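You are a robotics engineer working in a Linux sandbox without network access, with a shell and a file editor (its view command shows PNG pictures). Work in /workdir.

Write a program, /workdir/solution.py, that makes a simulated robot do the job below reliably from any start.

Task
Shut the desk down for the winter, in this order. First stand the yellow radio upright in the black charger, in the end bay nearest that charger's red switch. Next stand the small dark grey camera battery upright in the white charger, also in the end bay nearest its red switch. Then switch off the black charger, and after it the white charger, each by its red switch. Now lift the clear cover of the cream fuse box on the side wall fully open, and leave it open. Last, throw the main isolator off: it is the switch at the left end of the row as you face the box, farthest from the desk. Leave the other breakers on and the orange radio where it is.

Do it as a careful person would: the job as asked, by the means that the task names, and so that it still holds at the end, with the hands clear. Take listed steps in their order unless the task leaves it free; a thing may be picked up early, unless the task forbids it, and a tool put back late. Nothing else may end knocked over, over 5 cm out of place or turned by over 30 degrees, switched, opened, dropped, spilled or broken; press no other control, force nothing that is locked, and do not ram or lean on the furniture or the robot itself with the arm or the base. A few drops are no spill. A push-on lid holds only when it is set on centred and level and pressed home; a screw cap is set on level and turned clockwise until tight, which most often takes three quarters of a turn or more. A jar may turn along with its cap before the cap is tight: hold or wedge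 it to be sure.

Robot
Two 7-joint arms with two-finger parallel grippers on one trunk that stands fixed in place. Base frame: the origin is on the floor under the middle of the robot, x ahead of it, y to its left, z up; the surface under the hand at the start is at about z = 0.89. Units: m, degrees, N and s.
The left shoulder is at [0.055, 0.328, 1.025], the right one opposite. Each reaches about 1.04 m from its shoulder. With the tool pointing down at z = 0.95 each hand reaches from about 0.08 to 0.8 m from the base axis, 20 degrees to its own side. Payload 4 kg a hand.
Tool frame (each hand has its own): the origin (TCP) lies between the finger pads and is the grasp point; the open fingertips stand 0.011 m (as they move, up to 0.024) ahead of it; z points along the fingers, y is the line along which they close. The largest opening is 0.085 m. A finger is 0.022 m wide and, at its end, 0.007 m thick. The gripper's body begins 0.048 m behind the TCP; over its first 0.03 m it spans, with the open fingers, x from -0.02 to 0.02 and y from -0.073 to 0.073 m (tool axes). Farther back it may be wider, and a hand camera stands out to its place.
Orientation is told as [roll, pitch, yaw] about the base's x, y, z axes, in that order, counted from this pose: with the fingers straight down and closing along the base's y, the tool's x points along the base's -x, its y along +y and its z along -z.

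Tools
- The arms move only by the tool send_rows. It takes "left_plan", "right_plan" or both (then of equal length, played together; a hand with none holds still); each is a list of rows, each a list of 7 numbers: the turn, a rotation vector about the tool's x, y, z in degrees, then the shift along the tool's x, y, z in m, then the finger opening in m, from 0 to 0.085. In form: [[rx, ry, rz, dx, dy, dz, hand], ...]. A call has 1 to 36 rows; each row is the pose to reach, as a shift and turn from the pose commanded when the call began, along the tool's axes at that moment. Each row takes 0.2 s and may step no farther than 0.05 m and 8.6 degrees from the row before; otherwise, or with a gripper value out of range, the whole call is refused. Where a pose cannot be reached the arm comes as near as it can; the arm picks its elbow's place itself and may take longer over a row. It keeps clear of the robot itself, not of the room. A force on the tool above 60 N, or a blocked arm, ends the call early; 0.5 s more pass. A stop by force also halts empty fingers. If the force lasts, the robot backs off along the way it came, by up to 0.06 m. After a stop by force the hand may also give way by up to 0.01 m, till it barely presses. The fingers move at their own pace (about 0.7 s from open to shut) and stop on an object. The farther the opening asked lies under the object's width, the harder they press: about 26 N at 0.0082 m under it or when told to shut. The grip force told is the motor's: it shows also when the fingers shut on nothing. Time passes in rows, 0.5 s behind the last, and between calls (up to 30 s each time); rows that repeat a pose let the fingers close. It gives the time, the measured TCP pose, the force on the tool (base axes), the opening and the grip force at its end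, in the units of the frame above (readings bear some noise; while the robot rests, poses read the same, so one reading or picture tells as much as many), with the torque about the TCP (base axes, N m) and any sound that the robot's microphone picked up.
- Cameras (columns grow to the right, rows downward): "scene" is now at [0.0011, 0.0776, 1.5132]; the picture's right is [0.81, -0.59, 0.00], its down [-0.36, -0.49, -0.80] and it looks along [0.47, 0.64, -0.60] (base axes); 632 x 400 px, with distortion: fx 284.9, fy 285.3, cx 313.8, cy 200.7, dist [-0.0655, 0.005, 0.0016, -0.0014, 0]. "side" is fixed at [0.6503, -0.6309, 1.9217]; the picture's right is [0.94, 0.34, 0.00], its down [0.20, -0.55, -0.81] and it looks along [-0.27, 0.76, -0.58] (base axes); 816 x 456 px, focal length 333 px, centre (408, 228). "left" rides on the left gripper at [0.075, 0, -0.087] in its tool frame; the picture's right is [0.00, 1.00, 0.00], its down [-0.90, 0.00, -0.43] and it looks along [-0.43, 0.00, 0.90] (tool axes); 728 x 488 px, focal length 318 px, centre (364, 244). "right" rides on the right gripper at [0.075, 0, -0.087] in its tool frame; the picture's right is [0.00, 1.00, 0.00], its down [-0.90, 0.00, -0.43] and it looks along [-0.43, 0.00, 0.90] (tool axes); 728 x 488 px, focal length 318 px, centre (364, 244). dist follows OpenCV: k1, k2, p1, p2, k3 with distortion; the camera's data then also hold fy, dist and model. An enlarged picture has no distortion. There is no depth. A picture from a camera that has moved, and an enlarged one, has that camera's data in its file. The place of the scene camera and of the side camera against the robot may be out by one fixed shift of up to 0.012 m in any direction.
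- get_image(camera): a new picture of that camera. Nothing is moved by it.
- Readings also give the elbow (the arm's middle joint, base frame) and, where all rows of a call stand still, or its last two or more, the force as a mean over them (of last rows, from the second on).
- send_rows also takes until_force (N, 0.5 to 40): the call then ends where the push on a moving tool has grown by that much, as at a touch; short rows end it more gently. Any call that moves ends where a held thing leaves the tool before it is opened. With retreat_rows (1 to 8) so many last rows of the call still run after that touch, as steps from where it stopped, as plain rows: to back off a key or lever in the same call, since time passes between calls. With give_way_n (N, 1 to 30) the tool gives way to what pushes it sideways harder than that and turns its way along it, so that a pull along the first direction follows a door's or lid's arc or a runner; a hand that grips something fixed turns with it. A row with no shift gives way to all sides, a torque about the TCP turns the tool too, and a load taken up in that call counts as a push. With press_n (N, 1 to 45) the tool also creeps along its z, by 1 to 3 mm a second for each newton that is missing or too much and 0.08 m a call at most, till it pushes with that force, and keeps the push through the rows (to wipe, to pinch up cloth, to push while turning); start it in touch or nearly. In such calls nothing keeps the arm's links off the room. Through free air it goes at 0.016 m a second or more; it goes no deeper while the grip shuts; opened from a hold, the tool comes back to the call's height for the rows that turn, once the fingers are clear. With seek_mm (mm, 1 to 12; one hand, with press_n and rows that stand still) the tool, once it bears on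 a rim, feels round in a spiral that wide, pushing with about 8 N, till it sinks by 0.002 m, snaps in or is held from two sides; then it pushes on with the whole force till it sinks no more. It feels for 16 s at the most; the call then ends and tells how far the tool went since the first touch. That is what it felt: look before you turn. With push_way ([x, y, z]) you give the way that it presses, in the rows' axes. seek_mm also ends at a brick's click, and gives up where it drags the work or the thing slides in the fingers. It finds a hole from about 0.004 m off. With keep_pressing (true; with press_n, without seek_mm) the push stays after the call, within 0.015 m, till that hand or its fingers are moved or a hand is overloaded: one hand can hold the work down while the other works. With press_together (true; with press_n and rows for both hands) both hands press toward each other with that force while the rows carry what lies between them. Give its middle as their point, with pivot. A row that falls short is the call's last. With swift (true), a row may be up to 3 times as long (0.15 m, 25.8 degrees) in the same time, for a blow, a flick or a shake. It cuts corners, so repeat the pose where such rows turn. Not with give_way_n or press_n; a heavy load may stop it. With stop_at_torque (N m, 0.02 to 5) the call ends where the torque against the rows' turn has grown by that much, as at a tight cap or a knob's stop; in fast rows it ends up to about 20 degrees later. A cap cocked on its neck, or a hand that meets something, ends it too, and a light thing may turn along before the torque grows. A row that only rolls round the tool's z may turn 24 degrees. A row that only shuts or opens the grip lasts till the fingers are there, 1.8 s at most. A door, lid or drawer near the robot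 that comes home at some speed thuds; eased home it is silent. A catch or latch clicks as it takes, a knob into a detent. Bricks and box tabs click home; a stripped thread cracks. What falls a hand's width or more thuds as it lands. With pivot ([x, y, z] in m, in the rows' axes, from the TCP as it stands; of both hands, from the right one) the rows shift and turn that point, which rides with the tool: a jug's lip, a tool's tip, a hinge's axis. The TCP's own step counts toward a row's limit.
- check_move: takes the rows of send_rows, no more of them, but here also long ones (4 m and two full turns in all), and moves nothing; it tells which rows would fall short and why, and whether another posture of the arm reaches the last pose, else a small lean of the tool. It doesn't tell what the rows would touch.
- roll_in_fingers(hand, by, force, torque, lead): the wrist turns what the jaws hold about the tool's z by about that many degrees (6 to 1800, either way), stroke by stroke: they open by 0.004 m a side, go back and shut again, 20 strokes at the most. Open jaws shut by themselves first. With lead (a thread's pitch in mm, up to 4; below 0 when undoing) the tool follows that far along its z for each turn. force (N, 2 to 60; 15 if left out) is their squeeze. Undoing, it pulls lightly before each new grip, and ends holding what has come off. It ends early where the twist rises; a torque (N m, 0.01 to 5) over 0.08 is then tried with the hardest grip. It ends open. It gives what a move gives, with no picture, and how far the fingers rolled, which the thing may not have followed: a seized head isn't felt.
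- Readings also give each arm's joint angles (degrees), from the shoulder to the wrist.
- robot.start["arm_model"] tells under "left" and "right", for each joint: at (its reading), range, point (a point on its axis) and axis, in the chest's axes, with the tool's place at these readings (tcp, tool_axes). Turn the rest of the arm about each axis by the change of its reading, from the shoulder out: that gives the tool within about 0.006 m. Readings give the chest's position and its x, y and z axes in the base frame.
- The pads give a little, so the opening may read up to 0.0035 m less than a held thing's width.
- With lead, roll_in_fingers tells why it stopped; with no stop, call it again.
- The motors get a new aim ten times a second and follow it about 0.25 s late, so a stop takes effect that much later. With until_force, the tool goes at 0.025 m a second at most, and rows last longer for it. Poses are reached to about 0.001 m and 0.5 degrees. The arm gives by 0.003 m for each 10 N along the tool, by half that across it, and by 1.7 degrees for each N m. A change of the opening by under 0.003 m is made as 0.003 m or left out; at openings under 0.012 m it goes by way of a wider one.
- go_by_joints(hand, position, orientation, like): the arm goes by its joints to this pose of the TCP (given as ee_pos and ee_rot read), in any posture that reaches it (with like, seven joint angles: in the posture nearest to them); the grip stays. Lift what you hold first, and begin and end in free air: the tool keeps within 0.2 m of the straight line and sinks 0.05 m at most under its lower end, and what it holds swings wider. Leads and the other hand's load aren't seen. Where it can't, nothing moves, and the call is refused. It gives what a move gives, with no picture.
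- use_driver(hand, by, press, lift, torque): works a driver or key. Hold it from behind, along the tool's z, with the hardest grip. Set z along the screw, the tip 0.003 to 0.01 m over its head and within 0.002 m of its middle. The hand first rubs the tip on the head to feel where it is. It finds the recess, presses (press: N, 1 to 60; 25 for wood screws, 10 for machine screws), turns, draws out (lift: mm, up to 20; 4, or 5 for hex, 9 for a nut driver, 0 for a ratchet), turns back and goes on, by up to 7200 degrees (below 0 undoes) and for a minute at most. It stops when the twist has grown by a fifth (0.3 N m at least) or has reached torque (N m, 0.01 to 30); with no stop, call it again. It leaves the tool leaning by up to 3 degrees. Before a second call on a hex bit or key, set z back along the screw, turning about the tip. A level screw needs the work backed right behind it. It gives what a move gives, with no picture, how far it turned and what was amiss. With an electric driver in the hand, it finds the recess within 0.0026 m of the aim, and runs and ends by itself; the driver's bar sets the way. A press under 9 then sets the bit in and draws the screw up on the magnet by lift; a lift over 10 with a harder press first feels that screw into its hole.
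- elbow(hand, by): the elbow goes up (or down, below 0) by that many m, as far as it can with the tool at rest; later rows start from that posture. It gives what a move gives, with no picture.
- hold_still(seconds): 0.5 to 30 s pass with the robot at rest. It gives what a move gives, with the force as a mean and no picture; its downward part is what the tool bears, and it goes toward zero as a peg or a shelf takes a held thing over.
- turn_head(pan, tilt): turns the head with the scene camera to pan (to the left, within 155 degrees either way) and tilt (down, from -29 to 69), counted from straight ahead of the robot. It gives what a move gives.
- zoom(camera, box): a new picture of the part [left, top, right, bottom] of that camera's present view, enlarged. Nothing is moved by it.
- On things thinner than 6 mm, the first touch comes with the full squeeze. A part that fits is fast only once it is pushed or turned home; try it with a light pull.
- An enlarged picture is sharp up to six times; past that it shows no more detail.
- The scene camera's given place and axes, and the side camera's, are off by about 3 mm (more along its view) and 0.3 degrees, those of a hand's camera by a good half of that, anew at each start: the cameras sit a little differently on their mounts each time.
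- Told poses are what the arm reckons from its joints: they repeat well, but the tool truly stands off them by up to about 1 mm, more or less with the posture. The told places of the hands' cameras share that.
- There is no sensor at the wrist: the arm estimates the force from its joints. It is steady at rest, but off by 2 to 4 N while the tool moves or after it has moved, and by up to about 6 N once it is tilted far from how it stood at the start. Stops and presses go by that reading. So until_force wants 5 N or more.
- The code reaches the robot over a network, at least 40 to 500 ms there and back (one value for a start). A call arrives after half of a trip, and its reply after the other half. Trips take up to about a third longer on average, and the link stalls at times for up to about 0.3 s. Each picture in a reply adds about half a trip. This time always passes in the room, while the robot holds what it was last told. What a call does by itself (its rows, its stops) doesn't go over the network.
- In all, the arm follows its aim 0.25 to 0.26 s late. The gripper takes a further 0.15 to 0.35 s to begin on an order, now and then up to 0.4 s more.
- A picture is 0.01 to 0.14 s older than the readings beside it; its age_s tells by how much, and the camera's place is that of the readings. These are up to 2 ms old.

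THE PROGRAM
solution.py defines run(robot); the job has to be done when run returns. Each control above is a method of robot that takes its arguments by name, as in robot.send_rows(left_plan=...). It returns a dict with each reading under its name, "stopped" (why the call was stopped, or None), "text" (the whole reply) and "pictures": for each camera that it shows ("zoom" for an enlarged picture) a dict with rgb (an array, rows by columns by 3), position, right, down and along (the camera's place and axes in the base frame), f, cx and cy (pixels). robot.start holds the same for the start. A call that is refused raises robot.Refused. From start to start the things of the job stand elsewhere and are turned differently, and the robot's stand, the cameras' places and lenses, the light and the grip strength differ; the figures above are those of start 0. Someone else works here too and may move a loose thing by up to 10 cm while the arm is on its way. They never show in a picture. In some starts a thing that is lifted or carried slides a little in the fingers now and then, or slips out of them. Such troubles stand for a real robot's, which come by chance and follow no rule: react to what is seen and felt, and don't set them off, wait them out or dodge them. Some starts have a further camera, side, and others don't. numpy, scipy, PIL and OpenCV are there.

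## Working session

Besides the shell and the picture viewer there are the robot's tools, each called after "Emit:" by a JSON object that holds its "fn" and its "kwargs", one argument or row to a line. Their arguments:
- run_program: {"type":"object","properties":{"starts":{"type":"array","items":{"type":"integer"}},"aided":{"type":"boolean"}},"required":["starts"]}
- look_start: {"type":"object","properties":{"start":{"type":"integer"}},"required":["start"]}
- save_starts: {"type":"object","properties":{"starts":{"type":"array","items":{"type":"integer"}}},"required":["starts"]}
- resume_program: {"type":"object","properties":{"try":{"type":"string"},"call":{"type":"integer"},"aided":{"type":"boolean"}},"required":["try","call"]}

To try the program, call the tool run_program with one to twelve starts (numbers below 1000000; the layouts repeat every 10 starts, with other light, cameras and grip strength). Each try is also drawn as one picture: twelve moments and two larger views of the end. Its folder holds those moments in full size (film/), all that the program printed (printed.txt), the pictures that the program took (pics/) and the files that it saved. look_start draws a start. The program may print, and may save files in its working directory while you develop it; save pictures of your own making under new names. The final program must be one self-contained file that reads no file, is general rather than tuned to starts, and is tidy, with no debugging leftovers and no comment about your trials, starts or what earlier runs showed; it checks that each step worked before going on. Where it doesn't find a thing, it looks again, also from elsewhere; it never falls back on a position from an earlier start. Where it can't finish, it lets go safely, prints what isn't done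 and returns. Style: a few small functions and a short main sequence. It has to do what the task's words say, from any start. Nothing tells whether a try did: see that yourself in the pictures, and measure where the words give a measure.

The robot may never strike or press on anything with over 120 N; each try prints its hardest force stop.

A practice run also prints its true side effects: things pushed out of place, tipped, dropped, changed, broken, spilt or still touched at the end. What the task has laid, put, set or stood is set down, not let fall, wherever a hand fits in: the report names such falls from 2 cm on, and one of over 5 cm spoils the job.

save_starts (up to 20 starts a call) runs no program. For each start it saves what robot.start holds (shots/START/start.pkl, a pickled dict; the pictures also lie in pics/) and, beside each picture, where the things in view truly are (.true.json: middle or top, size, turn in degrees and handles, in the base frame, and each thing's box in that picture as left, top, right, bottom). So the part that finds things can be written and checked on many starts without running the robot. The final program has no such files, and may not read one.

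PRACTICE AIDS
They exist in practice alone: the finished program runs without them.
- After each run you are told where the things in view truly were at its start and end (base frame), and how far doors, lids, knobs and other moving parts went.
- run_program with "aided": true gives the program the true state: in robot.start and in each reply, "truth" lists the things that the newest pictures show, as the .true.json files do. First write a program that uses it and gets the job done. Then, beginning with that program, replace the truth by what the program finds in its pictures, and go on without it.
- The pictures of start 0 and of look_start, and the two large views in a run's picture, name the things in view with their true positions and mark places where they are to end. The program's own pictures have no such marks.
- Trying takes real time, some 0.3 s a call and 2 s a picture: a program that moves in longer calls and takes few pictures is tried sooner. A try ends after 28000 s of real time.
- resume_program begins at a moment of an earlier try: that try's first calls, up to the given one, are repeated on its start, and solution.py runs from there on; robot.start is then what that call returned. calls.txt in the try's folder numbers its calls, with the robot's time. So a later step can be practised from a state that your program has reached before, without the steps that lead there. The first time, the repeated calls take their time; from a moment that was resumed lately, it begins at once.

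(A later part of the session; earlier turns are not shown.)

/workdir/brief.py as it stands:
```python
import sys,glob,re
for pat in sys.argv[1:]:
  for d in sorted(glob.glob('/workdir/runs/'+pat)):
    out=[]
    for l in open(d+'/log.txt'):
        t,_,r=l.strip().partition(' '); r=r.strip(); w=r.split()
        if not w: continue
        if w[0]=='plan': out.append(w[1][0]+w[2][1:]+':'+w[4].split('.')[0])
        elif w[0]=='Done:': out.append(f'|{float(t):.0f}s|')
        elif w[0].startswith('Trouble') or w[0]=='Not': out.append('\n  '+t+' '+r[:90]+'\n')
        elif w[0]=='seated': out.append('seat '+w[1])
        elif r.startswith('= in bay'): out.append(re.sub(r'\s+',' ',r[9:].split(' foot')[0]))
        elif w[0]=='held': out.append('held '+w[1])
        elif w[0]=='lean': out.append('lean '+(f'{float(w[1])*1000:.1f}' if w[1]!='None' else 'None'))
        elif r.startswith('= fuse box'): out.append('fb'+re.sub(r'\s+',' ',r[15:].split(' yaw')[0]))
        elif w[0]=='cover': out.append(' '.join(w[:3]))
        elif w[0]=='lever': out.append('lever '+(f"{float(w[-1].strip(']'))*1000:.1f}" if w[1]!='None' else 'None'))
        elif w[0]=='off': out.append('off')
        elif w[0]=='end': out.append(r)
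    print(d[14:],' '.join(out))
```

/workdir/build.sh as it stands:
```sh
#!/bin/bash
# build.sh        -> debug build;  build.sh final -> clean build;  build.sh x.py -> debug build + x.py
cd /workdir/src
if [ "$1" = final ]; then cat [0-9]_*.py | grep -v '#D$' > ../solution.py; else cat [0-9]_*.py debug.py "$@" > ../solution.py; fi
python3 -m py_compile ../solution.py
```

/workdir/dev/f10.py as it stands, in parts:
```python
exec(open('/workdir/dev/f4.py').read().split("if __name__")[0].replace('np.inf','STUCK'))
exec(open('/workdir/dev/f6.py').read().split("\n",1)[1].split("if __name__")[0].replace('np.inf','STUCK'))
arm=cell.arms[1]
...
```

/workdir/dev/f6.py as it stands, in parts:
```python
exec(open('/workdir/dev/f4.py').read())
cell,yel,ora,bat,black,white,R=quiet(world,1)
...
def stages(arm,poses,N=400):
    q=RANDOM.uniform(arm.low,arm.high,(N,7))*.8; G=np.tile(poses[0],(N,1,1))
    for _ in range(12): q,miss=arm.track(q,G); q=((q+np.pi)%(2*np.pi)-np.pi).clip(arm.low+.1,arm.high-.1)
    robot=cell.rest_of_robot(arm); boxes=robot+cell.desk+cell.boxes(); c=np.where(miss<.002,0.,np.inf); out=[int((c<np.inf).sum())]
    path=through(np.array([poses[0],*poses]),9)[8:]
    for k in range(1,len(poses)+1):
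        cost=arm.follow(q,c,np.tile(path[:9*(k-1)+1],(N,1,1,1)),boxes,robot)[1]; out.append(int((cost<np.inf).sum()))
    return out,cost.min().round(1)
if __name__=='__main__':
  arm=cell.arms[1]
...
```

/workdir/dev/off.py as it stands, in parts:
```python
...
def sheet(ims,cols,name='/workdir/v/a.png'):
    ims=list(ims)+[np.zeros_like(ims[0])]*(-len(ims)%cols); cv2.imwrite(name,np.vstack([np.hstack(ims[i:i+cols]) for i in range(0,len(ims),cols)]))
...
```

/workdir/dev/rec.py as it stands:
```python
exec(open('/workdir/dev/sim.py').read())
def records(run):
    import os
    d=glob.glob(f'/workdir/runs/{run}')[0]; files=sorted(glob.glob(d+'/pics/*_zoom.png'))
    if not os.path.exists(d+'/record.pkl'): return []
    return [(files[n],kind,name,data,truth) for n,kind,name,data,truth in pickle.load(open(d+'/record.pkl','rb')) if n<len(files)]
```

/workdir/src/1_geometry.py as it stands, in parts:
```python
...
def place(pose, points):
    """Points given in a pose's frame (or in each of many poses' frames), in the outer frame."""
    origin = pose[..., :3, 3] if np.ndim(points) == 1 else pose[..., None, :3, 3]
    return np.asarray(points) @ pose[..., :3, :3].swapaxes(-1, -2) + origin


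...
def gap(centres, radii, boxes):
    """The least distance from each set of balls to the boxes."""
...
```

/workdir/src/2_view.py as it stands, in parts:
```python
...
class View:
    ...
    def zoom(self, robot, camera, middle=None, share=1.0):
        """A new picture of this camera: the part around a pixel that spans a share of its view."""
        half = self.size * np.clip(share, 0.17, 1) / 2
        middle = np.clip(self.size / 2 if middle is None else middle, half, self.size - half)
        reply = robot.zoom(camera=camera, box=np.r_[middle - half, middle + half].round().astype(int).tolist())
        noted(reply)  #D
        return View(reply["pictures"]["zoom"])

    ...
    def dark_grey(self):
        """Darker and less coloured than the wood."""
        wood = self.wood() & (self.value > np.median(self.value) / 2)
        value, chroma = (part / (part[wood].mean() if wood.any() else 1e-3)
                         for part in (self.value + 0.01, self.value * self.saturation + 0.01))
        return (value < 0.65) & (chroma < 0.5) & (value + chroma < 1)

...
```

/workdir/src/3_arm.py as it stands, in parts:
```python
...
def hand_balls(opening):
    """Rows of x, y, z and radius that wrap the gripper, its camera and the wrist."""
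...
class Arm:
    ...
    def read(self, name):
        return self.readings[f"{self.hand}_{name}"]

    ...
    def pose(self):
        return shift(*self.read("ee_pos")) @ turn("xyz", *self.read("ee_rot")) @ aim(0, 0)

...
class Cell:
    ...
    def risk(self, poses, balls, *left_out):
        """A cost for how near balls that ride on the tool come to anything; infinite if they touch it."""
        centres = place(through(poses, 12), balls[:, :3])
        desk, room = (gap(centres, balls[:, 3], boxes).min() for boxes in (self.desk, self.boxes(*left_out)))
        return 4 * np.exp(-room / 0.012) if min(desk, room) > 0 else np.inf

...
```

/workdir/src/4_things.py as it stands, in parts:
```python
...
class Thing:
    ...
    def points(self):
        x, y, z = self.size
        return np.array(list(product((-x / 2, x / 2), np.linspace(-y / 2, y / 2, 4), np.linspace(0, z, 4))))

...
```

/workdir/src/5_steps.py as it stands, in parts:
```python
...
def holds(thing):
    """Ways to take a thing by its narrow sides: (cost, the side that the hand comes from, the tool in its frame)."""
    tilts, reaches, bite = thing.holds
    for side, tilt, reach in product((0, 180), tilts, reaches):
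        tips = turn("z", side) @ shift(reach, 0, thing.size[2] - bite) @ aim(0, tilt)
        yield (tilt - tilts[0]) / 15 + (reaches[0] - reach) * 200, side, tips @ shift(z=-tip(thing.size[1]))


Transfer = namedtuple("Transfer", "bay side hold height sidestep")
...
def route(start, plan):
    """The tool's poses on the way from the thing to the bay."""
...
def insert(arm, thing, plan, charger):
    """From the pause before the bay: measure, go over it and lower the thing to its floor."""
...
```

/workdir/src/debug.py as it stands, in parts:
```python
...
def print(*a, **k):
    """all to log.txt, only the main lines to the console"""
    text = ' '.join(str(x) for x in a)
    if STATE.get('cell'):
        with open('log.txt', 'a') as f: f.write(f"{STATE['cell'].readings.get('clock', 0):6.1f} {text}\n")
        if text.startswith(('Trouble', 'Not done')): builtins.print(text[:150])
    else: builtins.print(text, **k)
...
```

```bash
cd /workdir; python3 brief.py '018*' | cut -c1-420 | grep -v "^$" | grep -v "not found\|Not done\|not where" | cut -c1-330; for s in 66 67 68 90 91; do echo == $s; grep -B3 -A4 "left the tool" runs/018_start$s/log.txt | grep -v orange | cut -c1-130; done | head -90
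```

```text
018_start65 l0:1 r0:2 |26s| l3:6 held 0.90 seat 2.5 [-2. -1.] yaw -1.0 tilt 1 l1:3 |71s| l0:2 l1:7 held 0.94 seat -1.0 [-2. -1.] yaw 0.0 tilt 0 l0:1 |120s| l1:3 lean 3.0 lean -5.7 |135s| l0:1 lean 3.0 lean -5.2 |147s| l0:1 l0:2 l0:0 l0:1 l0:0 fb[ 2.9 -2. -2.6] l0:1 l0:2 fb[ 3.5 -2.6 -3.3] l0:2 cover True 0.0004 |208s| fb[ 3.5 -2
018_start66 l0:1 r0:2 |36s| r2:6 
  62.5 Trouble: stopped in row 4 (right hand): the held thing left the tool; the commanded pose i
 r0:1 r0:4 held 0.98 seat 0.4 [0. 1.4] yaw 1.0 tilt 0 r0:2 |110s| r0:1 r0:5 held 0.85 seat 3.9 [-0.7 0.7] yaw 0.0 tilt 2 r0:1 |155s| r0:2 lean 3.9 lean -5.3 |168s| r0:1 lean 3.5 lean -5.7 |181s| r1:3 r0:2 r0:2 fb[ 3.1 -2.8 1.9] r0:0 off r2:2 l1:1 off fb[ 3.2 -3.1 1.6] l0:2 cover True 0.0055 |254s| fb[ 3.2 -3.1 1.6] l0:1 l0:0 fb[
018_start67 l0:1 r0:2 |45s| r1:5 
  76.3 Trouble: stopped in row 5 (right hand): the held thing left the tool; the commanded pose i
 r0:1 r2:7 
  120.3 Trouble: stopped in row 11 (right hand): the held thing left the tool; the commanded pose 
 r0:1 r0:6 held 0.88 seat -1.4 [-0.7 0.7] yaw 0.0 tilt 0 r0:2 |190s| r1:2 off r1:6 
  228.9 Trouble: stopped in row 12 (right hand): the held thing left the tool; the commanded pose 
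 r0:1 r0:6 off 
 r5:4 off r3:4 off r1:7 off 
 r3:4 off r2:4 off r1:7 off r0:6 
 r4:4 off r1:4 off 
 r1:7 
 r2:4 off r3:4 off r1:3 off r7:4 off r0:2 r1:7 
 r4:4 r3:8 off r0:5 
 r6:4 
 r4:3 off r0:1 r0:7 
 r3:4 off r2:7 off r0:6 
 r3:4 off r2:4 off r1:4 off r1:7 off 
 r0:2 
 r0:7 
 r4:4 off r1:7 
 r2:4 off r4:4 off r1:8 off r0:5 
 r3:4 off 
 r1:7 off 
 r5:4 off r1:4 off r1:8 off r0:6 
 r6:4 off r1:8 off 
 r4:4 off r1:4 off 
 
 
 
 
 
 end real 2021
018_start68 l0:1 r0:2 |29s| l5:7 
  66.2 Trouble: stopped in row 14 (left hand): the held thing left the tool; the commanded pose i
 l0:2 l0:5 held 0.81 seat 2.2 [-1. -1.] yaw 0.0 tilt 2 l0:2 |118s| l0:1 l1:8 held 0.89 seat 4.0 [-1. 1.] yaw 0.0 tilt 1 l0:2 |168s| l0:3 lean 3.4 lean -6.1 |181s| l0:2 off lean 3.3 lean -5.6 |194s| l0:2 l0:0 fb[ 3.1 -1.5 0.9] l0:0 l0:0 fb[ 2.4 -1. 0.3] l1:3 cover True 0.0032 |245s| fb[ 2.4 -1. 0.3] l0:1 l0:0 fb[ 3.1 -1. 0. ] l0:
018_start69 l0:1 r0:2 |39s| r1:6 held 0.88 seat 0.8 [-0. 1.4] yaw 0.0 tilt 0 r0:2 |79s| r0:1 r0:5 held 0.97 seat -0.7 [-2.8 -0. ] yaw -1.0 tilt 1 r0:1 |126s| r0:2 lean 3.6 lean -5.7 |139s| r0:1 lean 3.1 lean -5.8 |150s| r0:1 l0:2 l0:2 l1:2 l0:2 off fb[ 2.9 -0.5 2.9] l0:0 l0:0 off fb[2.9 0. 2.7] l1:3 cover True 0.0061 |213s| fb[2
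018_start90 l0:1 r0:2 |23s| l0:5 
  46.4 Trouble: stopped in row 5 (left hand): the held thing left the tool; the commanded pose is
 l0:1 l0:4 held 0.95 seat -1.2 [-4. -0.] yaw 0.0 tilt 1 l0:4 |98s| l0:1 l0:5 
  136.7 Trouble: stopped in row 5 (left hand): the held thing left the tool; the commanded pose is
 l0:1 l0:1 l0:1 
  172.5 Trouble: it is out of reach.
 l0:1 l0:1 
  231.5 Trouble: it is out of reach.
 l0:1 l0:1 
  284.6 Trouble: it is out of reach.
 l0:1 l0:1 
  340.3 Trouble: it is out of reach.
 l0:1 l0:1 
  396.7 Trouble: it is out of reach.
 
 
 
 
 
 end real 1075
018_start91 l0:1 r0:2 |31s| r2:4 
  71.7 Trouble: stopped in row 10 (right hand): the held thing left the tool; the commanded pose 
 r0:1 r0:7 held 0.93 seat 5.8 [-0.7 0.7] yaw 1.0 tilt 1 r1:4 |120s| r0:2 r1:6 held 0.75 seat -1.0 [0. 0.] yaw 0.0 tilt 2 r0:1 |164s| r0:3 lean 3.3 lean -6.3 |177s| r0:1 lean 3.6 lean -6.4 |188s| r0:2 r0:2 r0:1 r0:0 r0:1 fb[-0.8 1. -0.1] r0:1 r0:2 l1:1 fb[3.4 0.4 1.1] l0:2 cover True 0.0038 |260s| fb[3.4 0.4 1.1] l0:1 l0:0 fb[ 3.
== 66
  50.2       = yellow radio err [-2.2  0.2  0. ] yaw -2.3 tilt 0.0/0 foot 0.89
  52.9    yellow radio: score 0.80 [0.4865 -0.3034 0.8900] yaw -158.7 tilt 0.0 [0.8]
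  52.9       = yellow radio err [-2.5  0.4  0. ] yaw 0.3 tilt 0.0/0 foot 0.89
  62.5 Trouble: stopped in row 4 (right hand): the held thing left the tool; the commanded pose is now the measured one.
  62.5    plan right e0 cost 1.2 own 0.0/0.0 of 8
  68.6    yellow radio: score 0.84 [0.4841 -0.3027 0.8900] yaw -160.2 tilt 0.0 [0.84, 0.7, 0.31]
  68.6    battery: score 0.93 [0.6150 -0.2804 0.8900] yaw -100.6 tilt 0.0 [0.93, 0.93, 0.29, 0.24]
  71.7    black charger: 4 lamps, err 2.1 [0.8804 -0.4687 0.9079] yaw 44.7 tilt 0.0
== 67
  61.6       = yellow radio err [0.3 1.5 0. ] yaw -1.8 tilt 0.0/0 foot 0.89
  64.0    yellow radio: score 0.73 [0.5401 -0.2695 0.8900] yaw 83.5 tilt 0.0 [0.73]
  64.0       = yellow radio err [-0.   1.5  0. ] yaw 0.5 tilt 0.0/0 foot 0.89
  76.3 Trouble: stopped in row 5 (right hand): the held thing left the tool; the commanded pose is now the measured one.
  76.3    plan right e0 cost 1.2 own 0.0/0.0 of 8
  85.2    yellow radio: score 0.68 [0.5643 -0.2841 0.8900] yaw 91.0 tilt 0.0 [0.68, 0.5, 0.38]
  85.2    battery: score 0.96 [0.4863 -0.4332 0.8900] yaw 118.9 tilt 0.0 [0.96, 0.43]
  88.3    black charger: 3 lamps, err 0.4 [0.9649 -0.2980 0.9157] yaw -135.2 tilt 0.0
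--
 104.6       = yellow radio err [0.7 1.5 0. ] yaw 0.5 tilt 0.0/0 foot 0.89
 107.2    yellow radio: score 0.73 [0.5578 -0.2827 0.8900] yaw 91.0 tilt 0.0 [0.73]
 107.2       = yellow radio err [0.8 1.2 0. ] yaw 0.0 tilt 0.0/0 foot 0.89
 120.3 Trouble: stopped in row 11 (right hand): the held thing left the tool; the commanded pose is now the measured one.
 120.3    plan right e0 cost 1.9 own 0.0/0.0 of 8
 127.6    black charger: 3 lamps, err 1.3 [0.9506 -0.4037 0.9156] yaw 44.9 tilt 0.0
 127.6    black charger: 3 lamps, err 1.3 [0.8904 -0.4637 0.9156] yaw 44.9 tilt 0.0
 127.6    black charger: 3 lamps, err 1.3 [1.0255 -0.2380 0.9156] yaw -135.1 tilt 0.0
--
 212.5       = battery err [0.5 1.5 0. ] yaw 0.0 tilt 0.0/0 foot 0.89
 215.3    battery: score 0.95 [0.4789 -0.4315 0.8900] yaw -61.9 tilt 0.0 [0.95, 0.17]
 215.3       = battery err [0.6 1.3 0. ] yaw 0.1 tilt 0.0/0 foot 0.89
 228.9 Trouble: stopped in row 12 (right hand): the held thing left the tool; the commanded pose is now the measured one.
 228.9    plan right e0 cost 1.7 own 0.0/0.0 of 8
 237.5    battery: score 0.01 [0.3227 -0.2388 0.9070] yaw 149.7 tilt 90.0 [0.01, 0.0]
 240.0    white charger: 3 lamps, err 1.1 [0.7121 -0.5481 0.9152] yaw -134.9 tilt 0.0
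== 68
  50.4       = yellow radio err [2.  0.1 0. ] yaw 4.6 tilt 0.0/0 foot 0.89
  53.4    yellow radio: score 0.64 [0.4056 0.3739 0.8900] yaw 162.2 tilt 0.0 [0.64]
  53.4       = yellow radio err [2. 0. 0.] yaw 1.2 tilt 0.0/0 foot 0.89
  66.2 Trouble: stopped in row 14 (left hand): the held thing left the tool; the commanded pose is now the measured one.
  66.2    plan left e0 cost 2.5 own 0.0/0.0 of 8
  74.1    yellow radio: score 0.96 [0.4883 0.4161 0.8900] yaw 133.2 tilt 0.0 [0.96, 0.81, 0.44]
  74.1    battery: score 1.00 [0.5612 0.2165 0.8900] yaw 18.6 tilt 0.0 [1.0, 1.0, 0.38, 0.36]
  77.3    black charger: 3 lamps, err 0.7 [0.6951 0.6222 0.9150] yaw 90.2 tilt 0.0
== 90
  33.0       = yellow radio err [-1.   1.4  0. ] yaw -0.7 tilt 0.0/0 foot 0.89
  35.4    yellow radio: score 0.73 [0.4350 0.3097 0.8900] yaw -131.2 tilt 0.0 [0.73]
  35.4       = yellow radio err [-1.1  1.2  0. ] yaw -0.2 tilt 0.0/0 foot 0.89
  46.4 Trouble: stopped in row 5 (left hand): the held thing left the tool; the commanded pose is now the measured one.
  46.4    plan left e0 cost 1.5 own 0.0/0.0 of 8
  52.8    yellow radio: score 0.64 [0.4415 0.3003 0.8900] yaw -145.4 tilt 0.0 [0.81, 0.64, 0.41]
  52.8    battery: score 0.94 [0.2763 0.1816 0.8900] yaw 109.1 tilt 0.0 [0.94, 0.49, 0.48, 0.41]
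--
 122.8       = battery err [ 0.2 -1.5  0. ] yaw 0.5 tilt 0.0/0 foot 0.89
 125.5    battery: score 0.94 [0.2779 0.1912 0.8900] yaw -70.7 tilt 0.0 [0.94, 0.33]
 125.5       = battery err [-0.3 -1.2  0. ] yaw 0.3 tilt 0.0/0 foot 0.89
 136.7 Trouble: stopped in row 5 (left hand): the held thing left the tool; the commanded pose is now the measured one.
 136.7    plan left e0 cost 1.1 own 0.0/0.0 of 8
 144.9    white charger: 3 lamps, err 2.4 [0.6322 0.2523 0.9136] yaw -90.8 tilt 0.0
 144.9    white charger: 3 lamps, err 2.4 [0.6331 0.3143 0.9136] yaw -90.8 tilt 0.0
 144.9    white charger: 3 lamps, err 2.4 [0.6950 0.1274 0.9136] yaw 89.2 tilt 0.0
== 91
  58.9       = yellow radio err [0.3 0.6 0. ] yaw 0.7 tilt 0.0/0 foot 0.89
  60.8    yellow radio: score 0.73 [0.6775 -0.0755 0.8900] yaw 164.9 tilt 0.0 [0.73]
  60.8       = yellow radio err [ 1.6 -0.1  0. ] yaw 0.9 tilt 0.0/0 foot 0.89
  71.7 Trouble: stopped in row 10 (right hand): the held thing left the tool; the commanded pose is now the measured one.
  71.7    plan right e0 cost 1.2 own 0.0/0.0 of 8
  78.9    black charger: 3 lamps, err 1.1 [1.0073 -0.3404 0.9150] yaw 45.5 tilt 0.0
  78.9    black charger: 3 lamps, err 1.1 [0.9477 -0.4010 0.9150] yaw 45.5 tilt 0.0
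  78.9    yellow radio: score 0.91 [0.6935 -0.2393 0.8900] yaw 165.8 tilt 0.0 [0.91, 0.9]
```

```bash
cd /workdir; ls runs/018_start66 runs/018_start66/film; grep -n "" runs/018_start66/calls.txt | sed -n '22,34p' | cut -c1-260; grep -n "" runs/018_start68/calls.txt | sed -n '20,30p' | cut -c1-260
```

```text
runs/018_start66:
calls.txt
film
film.png
log.txt
pics
printed.txt
record.pkl
solution.py

runs/018_start66/film:
00_0s.png
01_25s.png
02_36s.png
03_60s.png
04_81s.png
05_99s.png
06_116s.png
07_145s.png
08_173s.png
09_214s.png
10_241s.png
11_277s.png
22:22 37.8 s zoom
23:23 49.2 s send_rows
24:24 50.2 s send_rows
25:25 50.3 s zoom
26:26 52.9 s send_rows
27:27 53.0 s zoom
28:28 54.5 s send_rows
29:29 56.9 s send_rows
30:30 58.3 s send_rows
31:31 60.5 s send_rows
32:32 62.5 s send_rows
33:33 67.5 s send_rows
34:34 68.6 s turn_head
20:20 29.3 s zoom
21:21 31.1 s turn_head
22:22 31.3 s zoom
23:23 46.6 s send_rows
24:24 50.4 s send_rows
25:25 50.6 s zoom
26:26 53.4 s send_rows
27:27 53.7 s zoom
28:28 55.6 s send_rows
29:29 58.1 s send_rows
30:30 61.5 s send_rows
```

```bash
cd /workdir; cat > src/t_slip.py <<'EOF'

def run(robot):
    print(robot.start['text'][:1500] if 'text' in robot.start else robot.start.keys())
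    for k in ('right_gripper_width','right_grip_force','right_ee_pos'): print(k, robot.start.get(k))
    r = robot.zoom(camera='right', box=[0,0,728,488])
    print([ (t['name'],t['centre'],t['tilt'],t['foot_top_z']) for t in r.get('truth',[]) if t['name']=='beach radio'])
    r = robot.hold_still(seconds=1)
    print(r['right_gripper_width'], r['right_grip_force'])
EOF
./build.sh t_slip.py
```

```text
(no output)
```

Emit:
{"fn": "resume_program", "kwargs": {
  "try": "runs/018_start66",
  "call": 30,
  "aided": true
}}

```text
start 66: the program ran to its end; ended at 60 s after 2 calls; force stops 0; side effects: flat radio is still touched; picture: runs/019_start66/film.png
truly, at the start (base frame, m): beach radio middle [0.486, -0.301, 0.982], turned -159.0 degrees; radio charger slot four top [0.877, -0.464, 0.915], turned -135.0 degrees; camera battery middle [0.621, -0.279, 0.911], turned 80.0 degrees; camera battery charger slot four top [0.619, -0.722, 0.915], turned -135.0 degrees; radio charger switch middle [0.819, -0.437, 0.922], turned to 50.0 degrees (shut 0.0, open 50.0); camera battery charger switch middle [0.569, -0.688, 0.922], turned to 50.0 degrees (shut 0.0, open 50.0); fuse box cover middle [0.725, 0.23, 1.407], turned to -0.0 degrees (shut 0.0, open 100.0); fuse box main breaker middle [0.654, 0.323, 1.431], turned to 28.0 degrees (shut -28.0, open 28.0); lesson card middle [0.296, -0.55, 0.89], turned -131.0 degrees; fuse box lights breaker middle [0.676, 0.308, 1.429], turned to 28.0 degrees (shut -28.0, open 28.0); fuse box sockets breaker middle [0.688, 0.295, 1.429], turned to 28.0 degrees (shut -28.0, open 28.0); beach radio middle [0.776, -0.253, 0.982], turned -140.0 degrees
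truly, at the end (base frame, m): beach radio middle [0.492, -0.302, 0.984], turned -159.0 degrees; radio charger slot four top [0.877, -0.464, 0.915], turned -135.0 degrees; camera battery middle [0.621, -0.279, 0.911], turned 80.0 degrees; camera battery charger slot four top [0.619, -0.722, 0.915], turned -135.0 degrees; radio charger switch middle [0.819, -0.437, 0.922], turned to 50.0 degrees (shut 0.0, open 50.0); camera battery charger switch middle [0.569, -0.688, 0.922], turned to 50.0 degrees (shut 0.0, open 50.0); fuse box cover middle [0.725, 0.23, 1.407], turned to -0.0 degrees (shut 0.0, open 100.0); beach radio middle [0.776, -0.253, 0.982], turned -140.0 degrees; lesson card middle [0.296, -0.55, 0.89], turned -131.0 degrees; camera battery charger middle [0.67, -0.642, 0.911], turned -135.0 degrees; keys drawer of the desk middle [0.763, -0.251, 0.743], slid to 0.0 (shut 0.0, open 0.42); radio charger middle [0.953, -0.359, 0.911], turned -135.0 degrees
truly, parts that move: radio charger switch turns from 0 (shut) to 50 (open) degrees: 50 at the start, 50 to 50 on the way, 50 at the end; camera battery charger switch turns from 0 (shut) to 50 (open) degrees: 50 at the start, 50 to 50 on the way, 50 at the end; fuse box cover turns from 0 (shut) to 100 (open) degrees: -0 at the start, -0 to -0 on the way, -0 at the end; fuse box main breaker turns from -28 (shut) to 28 (open) degrees: 28 at the start, 28 to 28 on the way, 28 at the end; fuse box lights breaker turns from -28 (shut) to 28 (open) degrees: 28 at the start, 28 to 28 on the way, 28 at the end; fuse box sockets breaker turns from -28 (shut) to 28 (open) degrees: 28 at the start, 28 to 28 on the way, 28 at the end; keys drawer of the desk slides from 0 (shut) to 420 (open) mm: 0 at the start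, 0 to 0 on the way, 0 at the end; bands drawer of the desk slides from 0 (shut) to 420 (open) mm: 0 at the start, 0 to 0 on the way, 0 at the end
clock: 58.3
left_ee_pos: [0.1196, 0.6003, 1.2006]
left_ee_rot: [0.0, 0.1, -90.0]
left_contact_force: [-2.3, -0.4, -0.2]
left_moment: [0.2, -0.22, -0.06]
left_gripper_width: 0.0853
left_grip_force: 0.1
left_joint angles: [-4.6, -12.5, 56.3, 83.5, 10.7, 103.2, -27.3]
left_elbow: [-0.0259, 0.331, 1.4369]
right_ee_pos: [0.5382, -0.3203, 1.0421]
right_ee_rot: [0.3, -52.0, -64.5]
right_contact_force: [-0.3, 0.2, 0.9]
right_moment: [-0.01, 0.07, 0.01]
right_gripper_width: 0.0444
right_grip_force: 0.3
right_joint angles: [38.4, 24.6, 9.7, 99.3, 51.7, 70.9, 61.8]
right_elbow: [0.2018, -0.2251, 1.4069]
right joints allow a turn about the tool's z of: [340.0, -120.0]
chest position: [-0.0, -0.0002, 1.025]
chest axes: [[1.0, 0.0, 0.0001], [0.0, 1.0, 0.0001], [-0.0001, -0.0001, 1.0]]
head pan, tilt: [-37.0, 54.0]
stopped in row 4 (right hand): the held thing left the tool; the commanded pose is now the measured one
right_gripper_width 0.0444
right_grip_force 0.3
right_ee_pos [0.5382, -0.3203, 1.0421]
[('beach radio', [0.492, -0.303, 0.984], 4, [0.89, 1.078]), ('beach radio', [0.776, -0.253, 0.982], 0, [0.89, 1.074])]
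0.0444 0.1
```

```bash
cd /workdir; ./build.sh; sed -n '/228.9 Trouble/,$p' runs/018_start67/log.txt | grep -v "lamps\|orange" | head -24 | cut -c1-140; echo; sed -n '/136.7 Trouble/,$p' runs/018_start90/log.txt | grep -v "lamps\|orange" | head -14 | cut -c1-140; cd dev; python3 - <<'EOF'
exec(open('/workdir/dev/rec.py').read())
ims=[];k=0
for f,kind,name,data,truth in records('018_start67'):
    if kind=='find' and name=='battery':
        v=pic(f)
        if int(f[-12:-9])>85 and v.origin[2]<1.4 and k<4:
            k+=1; im=(v.rgb[:,:,::-1]*255).astype(np.uint8).copy(); print(f)
            m=v.dark_grey().astype(np.uint8); cv2.drawContours(im,cv2.findContours(m,cv2.RETR_LIST,cv2.CHAIN_APPROX_NONE)[0],-1,(0,255,0),1); ims.append(im)
sheet(ims,2)
EOF
```

```text
 228.9 Trouble: stopped in row 12 (right hand): the held thing left the tool; the commanded pose is now the measured one.
 228.9    plan right e0 cost 1.7 own 0.0/0.0 of 8
 237.5    battery: score 0.01 [0.3227 -0.2388 0.9070] yaw 149.7 tilt 90.0 [0.01, 0.0]
 240.0    battery: score 0.93 [0.5328 -0.6283 0.8900] yaw 63.5 tilt 0.0 [0.93, 0.54, 0.41, 0.31]
 246.9    battery: score 0.93 [0.5328 -0.6284 0.8900] yaw 63.7 tilt 0.0 [0.93, 0.57, 0.41, 0.28]
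 246.9    plan right e0 cost 6.9 own 4.2/4.2 of 36
 254.5    off by [-1. -6. -8. -0.  9. -6. -7.]
 257.0    battery: score 0.95 [0.5279 -0.6243 0.8900] yaw -113.9 tilt 0.0 [0.95, 0.39, 0.31, 0.09]
 257.0       = battery err [0.2 1.9 0. ] yaw 0.1 tilt 0.0/0 foot 0.89
 260.0       = battery err [0.2 1.9 0. ] yaw 0.1 tilt 0.0/0 foot 0.89
 260.0 Trouble (minor): not found battery
 262.4    plan right e5 cost 4.3 own 0.6/0.0 of 4
 272.3    off by [ -5.  -2. -18.   1.  11.  -2.  -5.]
 272.3    plan right e3 cost 4.2 own 0.6/0.0 of 4
 280.2    off by [ -3.  -2. -11.   0.   7.  -1.  -4.]
 282.9    battery: score 0.82 [0.5282 -0.6233 0.8900] yaw -114.2 tilt 0.0 [0.82, 0.23]
 282.9    plan right e1 cost 7.0 own 4.2/4.2 of 36
 289.3    off by [ -5.  -4. -10.   0.   9.  -2.  -8.]
 291.8    battery: score 0.28 [0.5349 -0.7046 0.9070] yaw 133.8 tilt 90.0 [0.28, 0.09]
 291.8       = battery err [ 0.  -2.9  0. ] yaw -0.2 tilt 0.0/0 foot 0.89
 291.8 Trouble (minor): not found battery
 294.8    plan right e3 cost 4.3 own 0.6/0.0 of 4
 304.0    off by [ -4.  -2. -16.  -0.  10.  -2.  -4.]
 304.0    plan right e2 cost 4.1 own 0.6/0.0 of 4

 136.7 Trouble: stopped in row 5 (left hand): the held thing left the tool; the commanded pose is now the measured one.
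 136.7    plan left e0 cost 1.1 own 0.0/0.0 of 8
 144.9    battery: score 0.93 [0.3190 0.1690 0.8965] yaw -59.7 tilt 90.0 [0.93, 0.51, 0.44, 0.37]
 147.5    battery: score 0.93 [0.3190 0.1690 0.8965] yaw -59.7 tilt 90.0 [0.93, 0.51, 0.43, 0.38]
 147.5    plan left e0 cost 1.1 own 0.0/0.0 of 4
 157.1    battery: score 1.00 [0.3185 0.1771 0.8965] yaw -59.6 tilt 90.0 [1.0, 0.22]
 157.1    plan left e0 cost 1.1 own 0.0/0.0 of 8
 172.5    waysides [   5.8 1000.     6.1    6.     5.7 1000.     5.7    5.7    5.6 1044.1
    5.9    5.6]
 172.5 Trouble: it is out of reach.
 203.8    battery: score 0.94 [0.3192 0.1690 0.8965] yaw -60.2 tilt 90.0 [0.94, 0.53, 0.42, 0.38]
 206.9    battery: score 0.93 [0.3190 0.1690 0.8965] yaw -59.8 tilt 90.0 [0.93, 0.53, 0.42, 0.38]
 206.9    plan left e0 cost 1.0 own 0.0/0.0 of 4
 213.5    battery: score 0.78 [0.3186 0.1770 0.8965] yaw -59.6 tilt 90.0 [0.78, 0.23, 0.2, 0.18]
/workdir/runs/018_start67/pics/122_zoom.png
/workdir/runs/018_start67/pics/124_zoom.png
/workdir/runs/018_start67/pics/146_zoom.png
/workdir/runs/018_start67/pics/148_zoom.png
```

View /workdir/v/a.png

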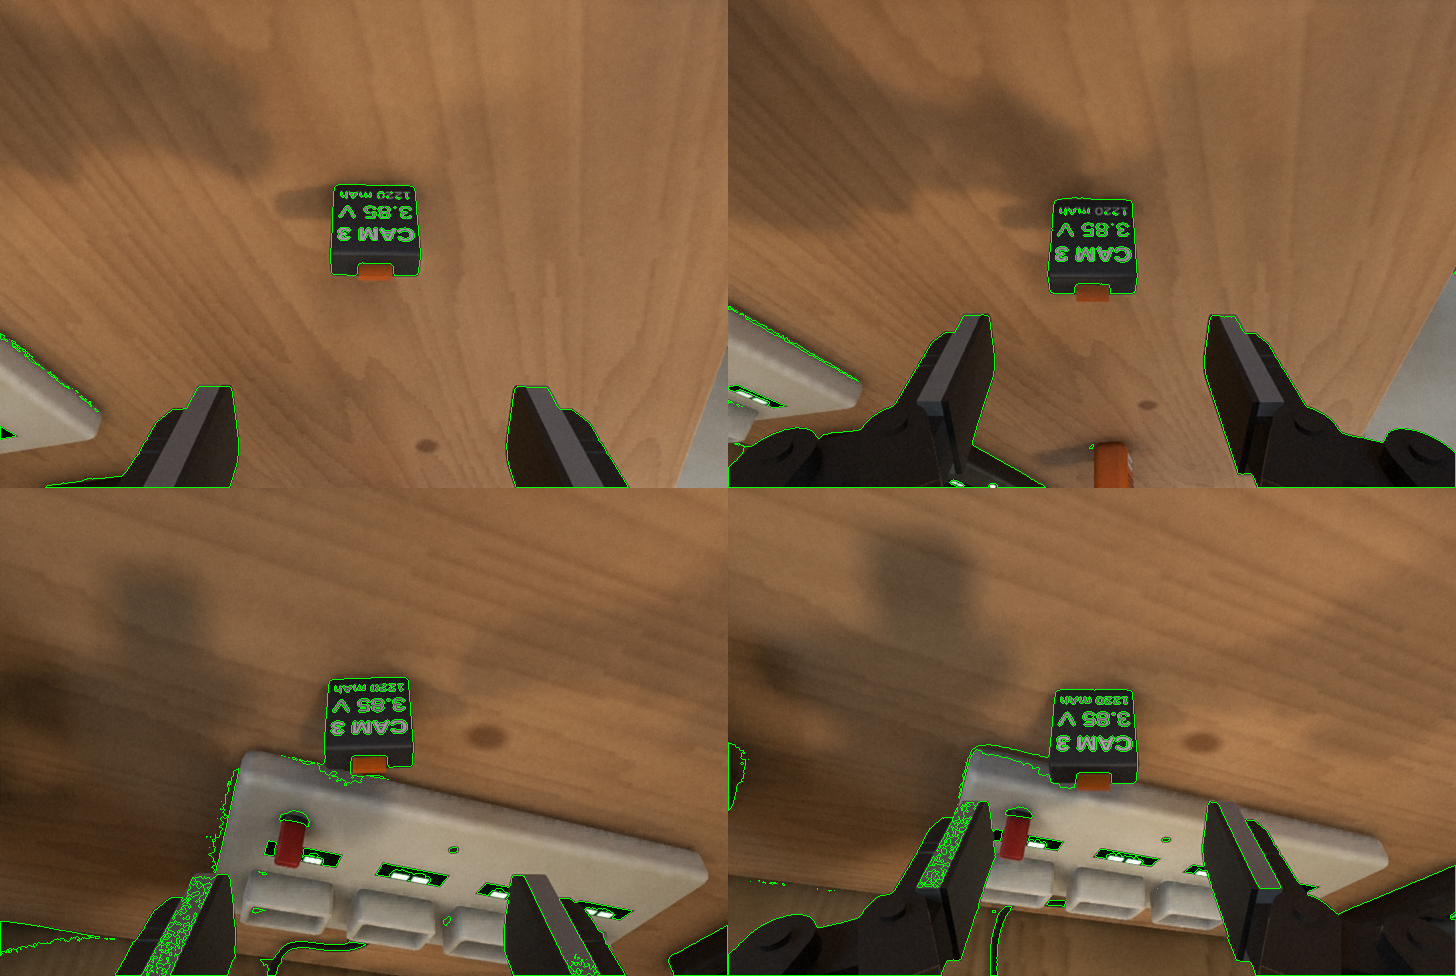

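```bash
cd /workdir/dev; cat > f11.py <<'EOF'
exec(open('/workdir/dev/f4.py').read().split("if __name__")[0].replace('np.inf','STUCK'))
exec(open('/workdir/dev/f6.py').read().split("\n",1)[1].split("if __name__")[0].replace('np.inf','STUCK').replace('world,1','world,0'))
exec(open('/workdir/dev/rec.py').read().split("\n",1)[1])
R=[r for r in records('018_start90') if r[1]=='find' and r[2]=='battery']
bat.pose=R[-1][3][0]; print(bat.pose.round(3))
cell.things.remove(yel); black.load=yel; arm=cell.arms[0]; w=.034
for (cost,side,hold) in holds(bat):
  for h in(.06,.21):
    way=route(bat.pose,Transfer(white.pose,side,hold,h,0))
    load = np.insert(place(np.linalg.inv(hold), bat.points()), 3, 0.004, 1)
    if way.take[2,2]<0:
        r=[cell.risk(way[:2], hand_balls(w + 0.029), bat),cell.risk(way[2:5], np.r_[hand_balls(w), load], bat),cell.risk(way[4:], hand_balls(w + 0.016), bat)]
        low=gap(place(way.take,hand_balls(w+.029)[:,:3]),hand_balls(w+.029)[:,3],cell.desk)
        print(f'{cost:.1f} side {side} tilt {180-np.degrees(np.arccos(hold[2,2])):.0f} h {h}',np.round(r,1),f'desk {low*1000:.1f}',stages(arm,way) if h==.06 else '')
EOF
OMP_NUM_THREADS=1 python3 f11.py | sed 's/np.float64//g'
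```

```text
[0.6980 0.4430 0.9150] yaw 90.0 tilt 0.0 [0.4780 0.5200 0.8900] yaw -95.0 tilt 0.0 [0.4350 0.3080 0.8900] yaw -131.0 tilt 0.0
[[-0.     0.504 -0.863  0.319]
 [-0.    -0.863 -0.504  0.169]
 [-1.     0.     0.     0.896]
 [ 0.     0.     0.     1.   ]]
0.0 side 0 tilt 25 h 0.06 [inf inf  2.] desk -5.0 ([268, 0, 0, 0, 0, 0, 0, 0, 0], (1064.0))
0.0 side 0 tilt 25 h 0.21 [inf 1.1 2. ] desk -5.0 
1.0 side 0 tilt 25 h 0.06 [inf 3.4 2. ] desk -0.6 ([287, 0, 0, 0, 0, 0, 0, 0, 0], (1064.0))
1.0 side 0 tilt 25 h 0.21 [inf 1.1 2. ] desk -0.6 
0.7 side 0 tilt 35 h 0.06 [inf 1.1 2.3] desk -3.6 ([299, 0, 0, 0, 0, 0, 0, 0, 0], (1064.0))
0.7 side 0 tilt 35 h 0.21 [inf 1.1 2.3] desk -3.6 
1.7 side 0 tilt 35 h 0.06 [0.  1.1 2.3] desk 1.4 ([289, 0, 0, 0, 0, 0, 0, 0, 0], (1064.0))
1.7 side 0 tilt 35 h 0.21 [0.  1.1 2.3] desk 1.4 
1.3 side 0 tilt 45 h 0.06 [inf 1.1 2.7] desk -1.6 ([291, 0, 0, 0, 0, 0, 0, 0, 0], (1064.0))
1.3 side 0 tilt 45 h 0.21 [inf 1.1 2.7] desk -1.6 
2.3 side 0 tilt 45 h 0.06 [0.  1.1 2.7] desk 3.4 ([295, 0, 0, 0, 0, 0, 0, 0, 0], (1064.0))
2.3 side 0 tilt 45 h 0.21 [0.  1.1 2.7] desk 3.4 
2.2 side 0 tilt 58 h 0.06 [0.  1.1 3.2] desk 1.0 ([303, 147, 99, 89, 16, 16, 16, 16, 16], (1.7))
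2.2 side 0 tilt 58 h 0.21 [0.  1.1 3.2] desk 1.0 
3.2 side 0 tilt 58 h 0.06 [0.  1.1 3.2] desk 6.0 ([280, 120, 75, 57, 7, 7, 7, 7, 7], (1.8))
3.2 side 0 tilt 58 h 0.21 [0.  1.1 3.2] desk 6.0 
```

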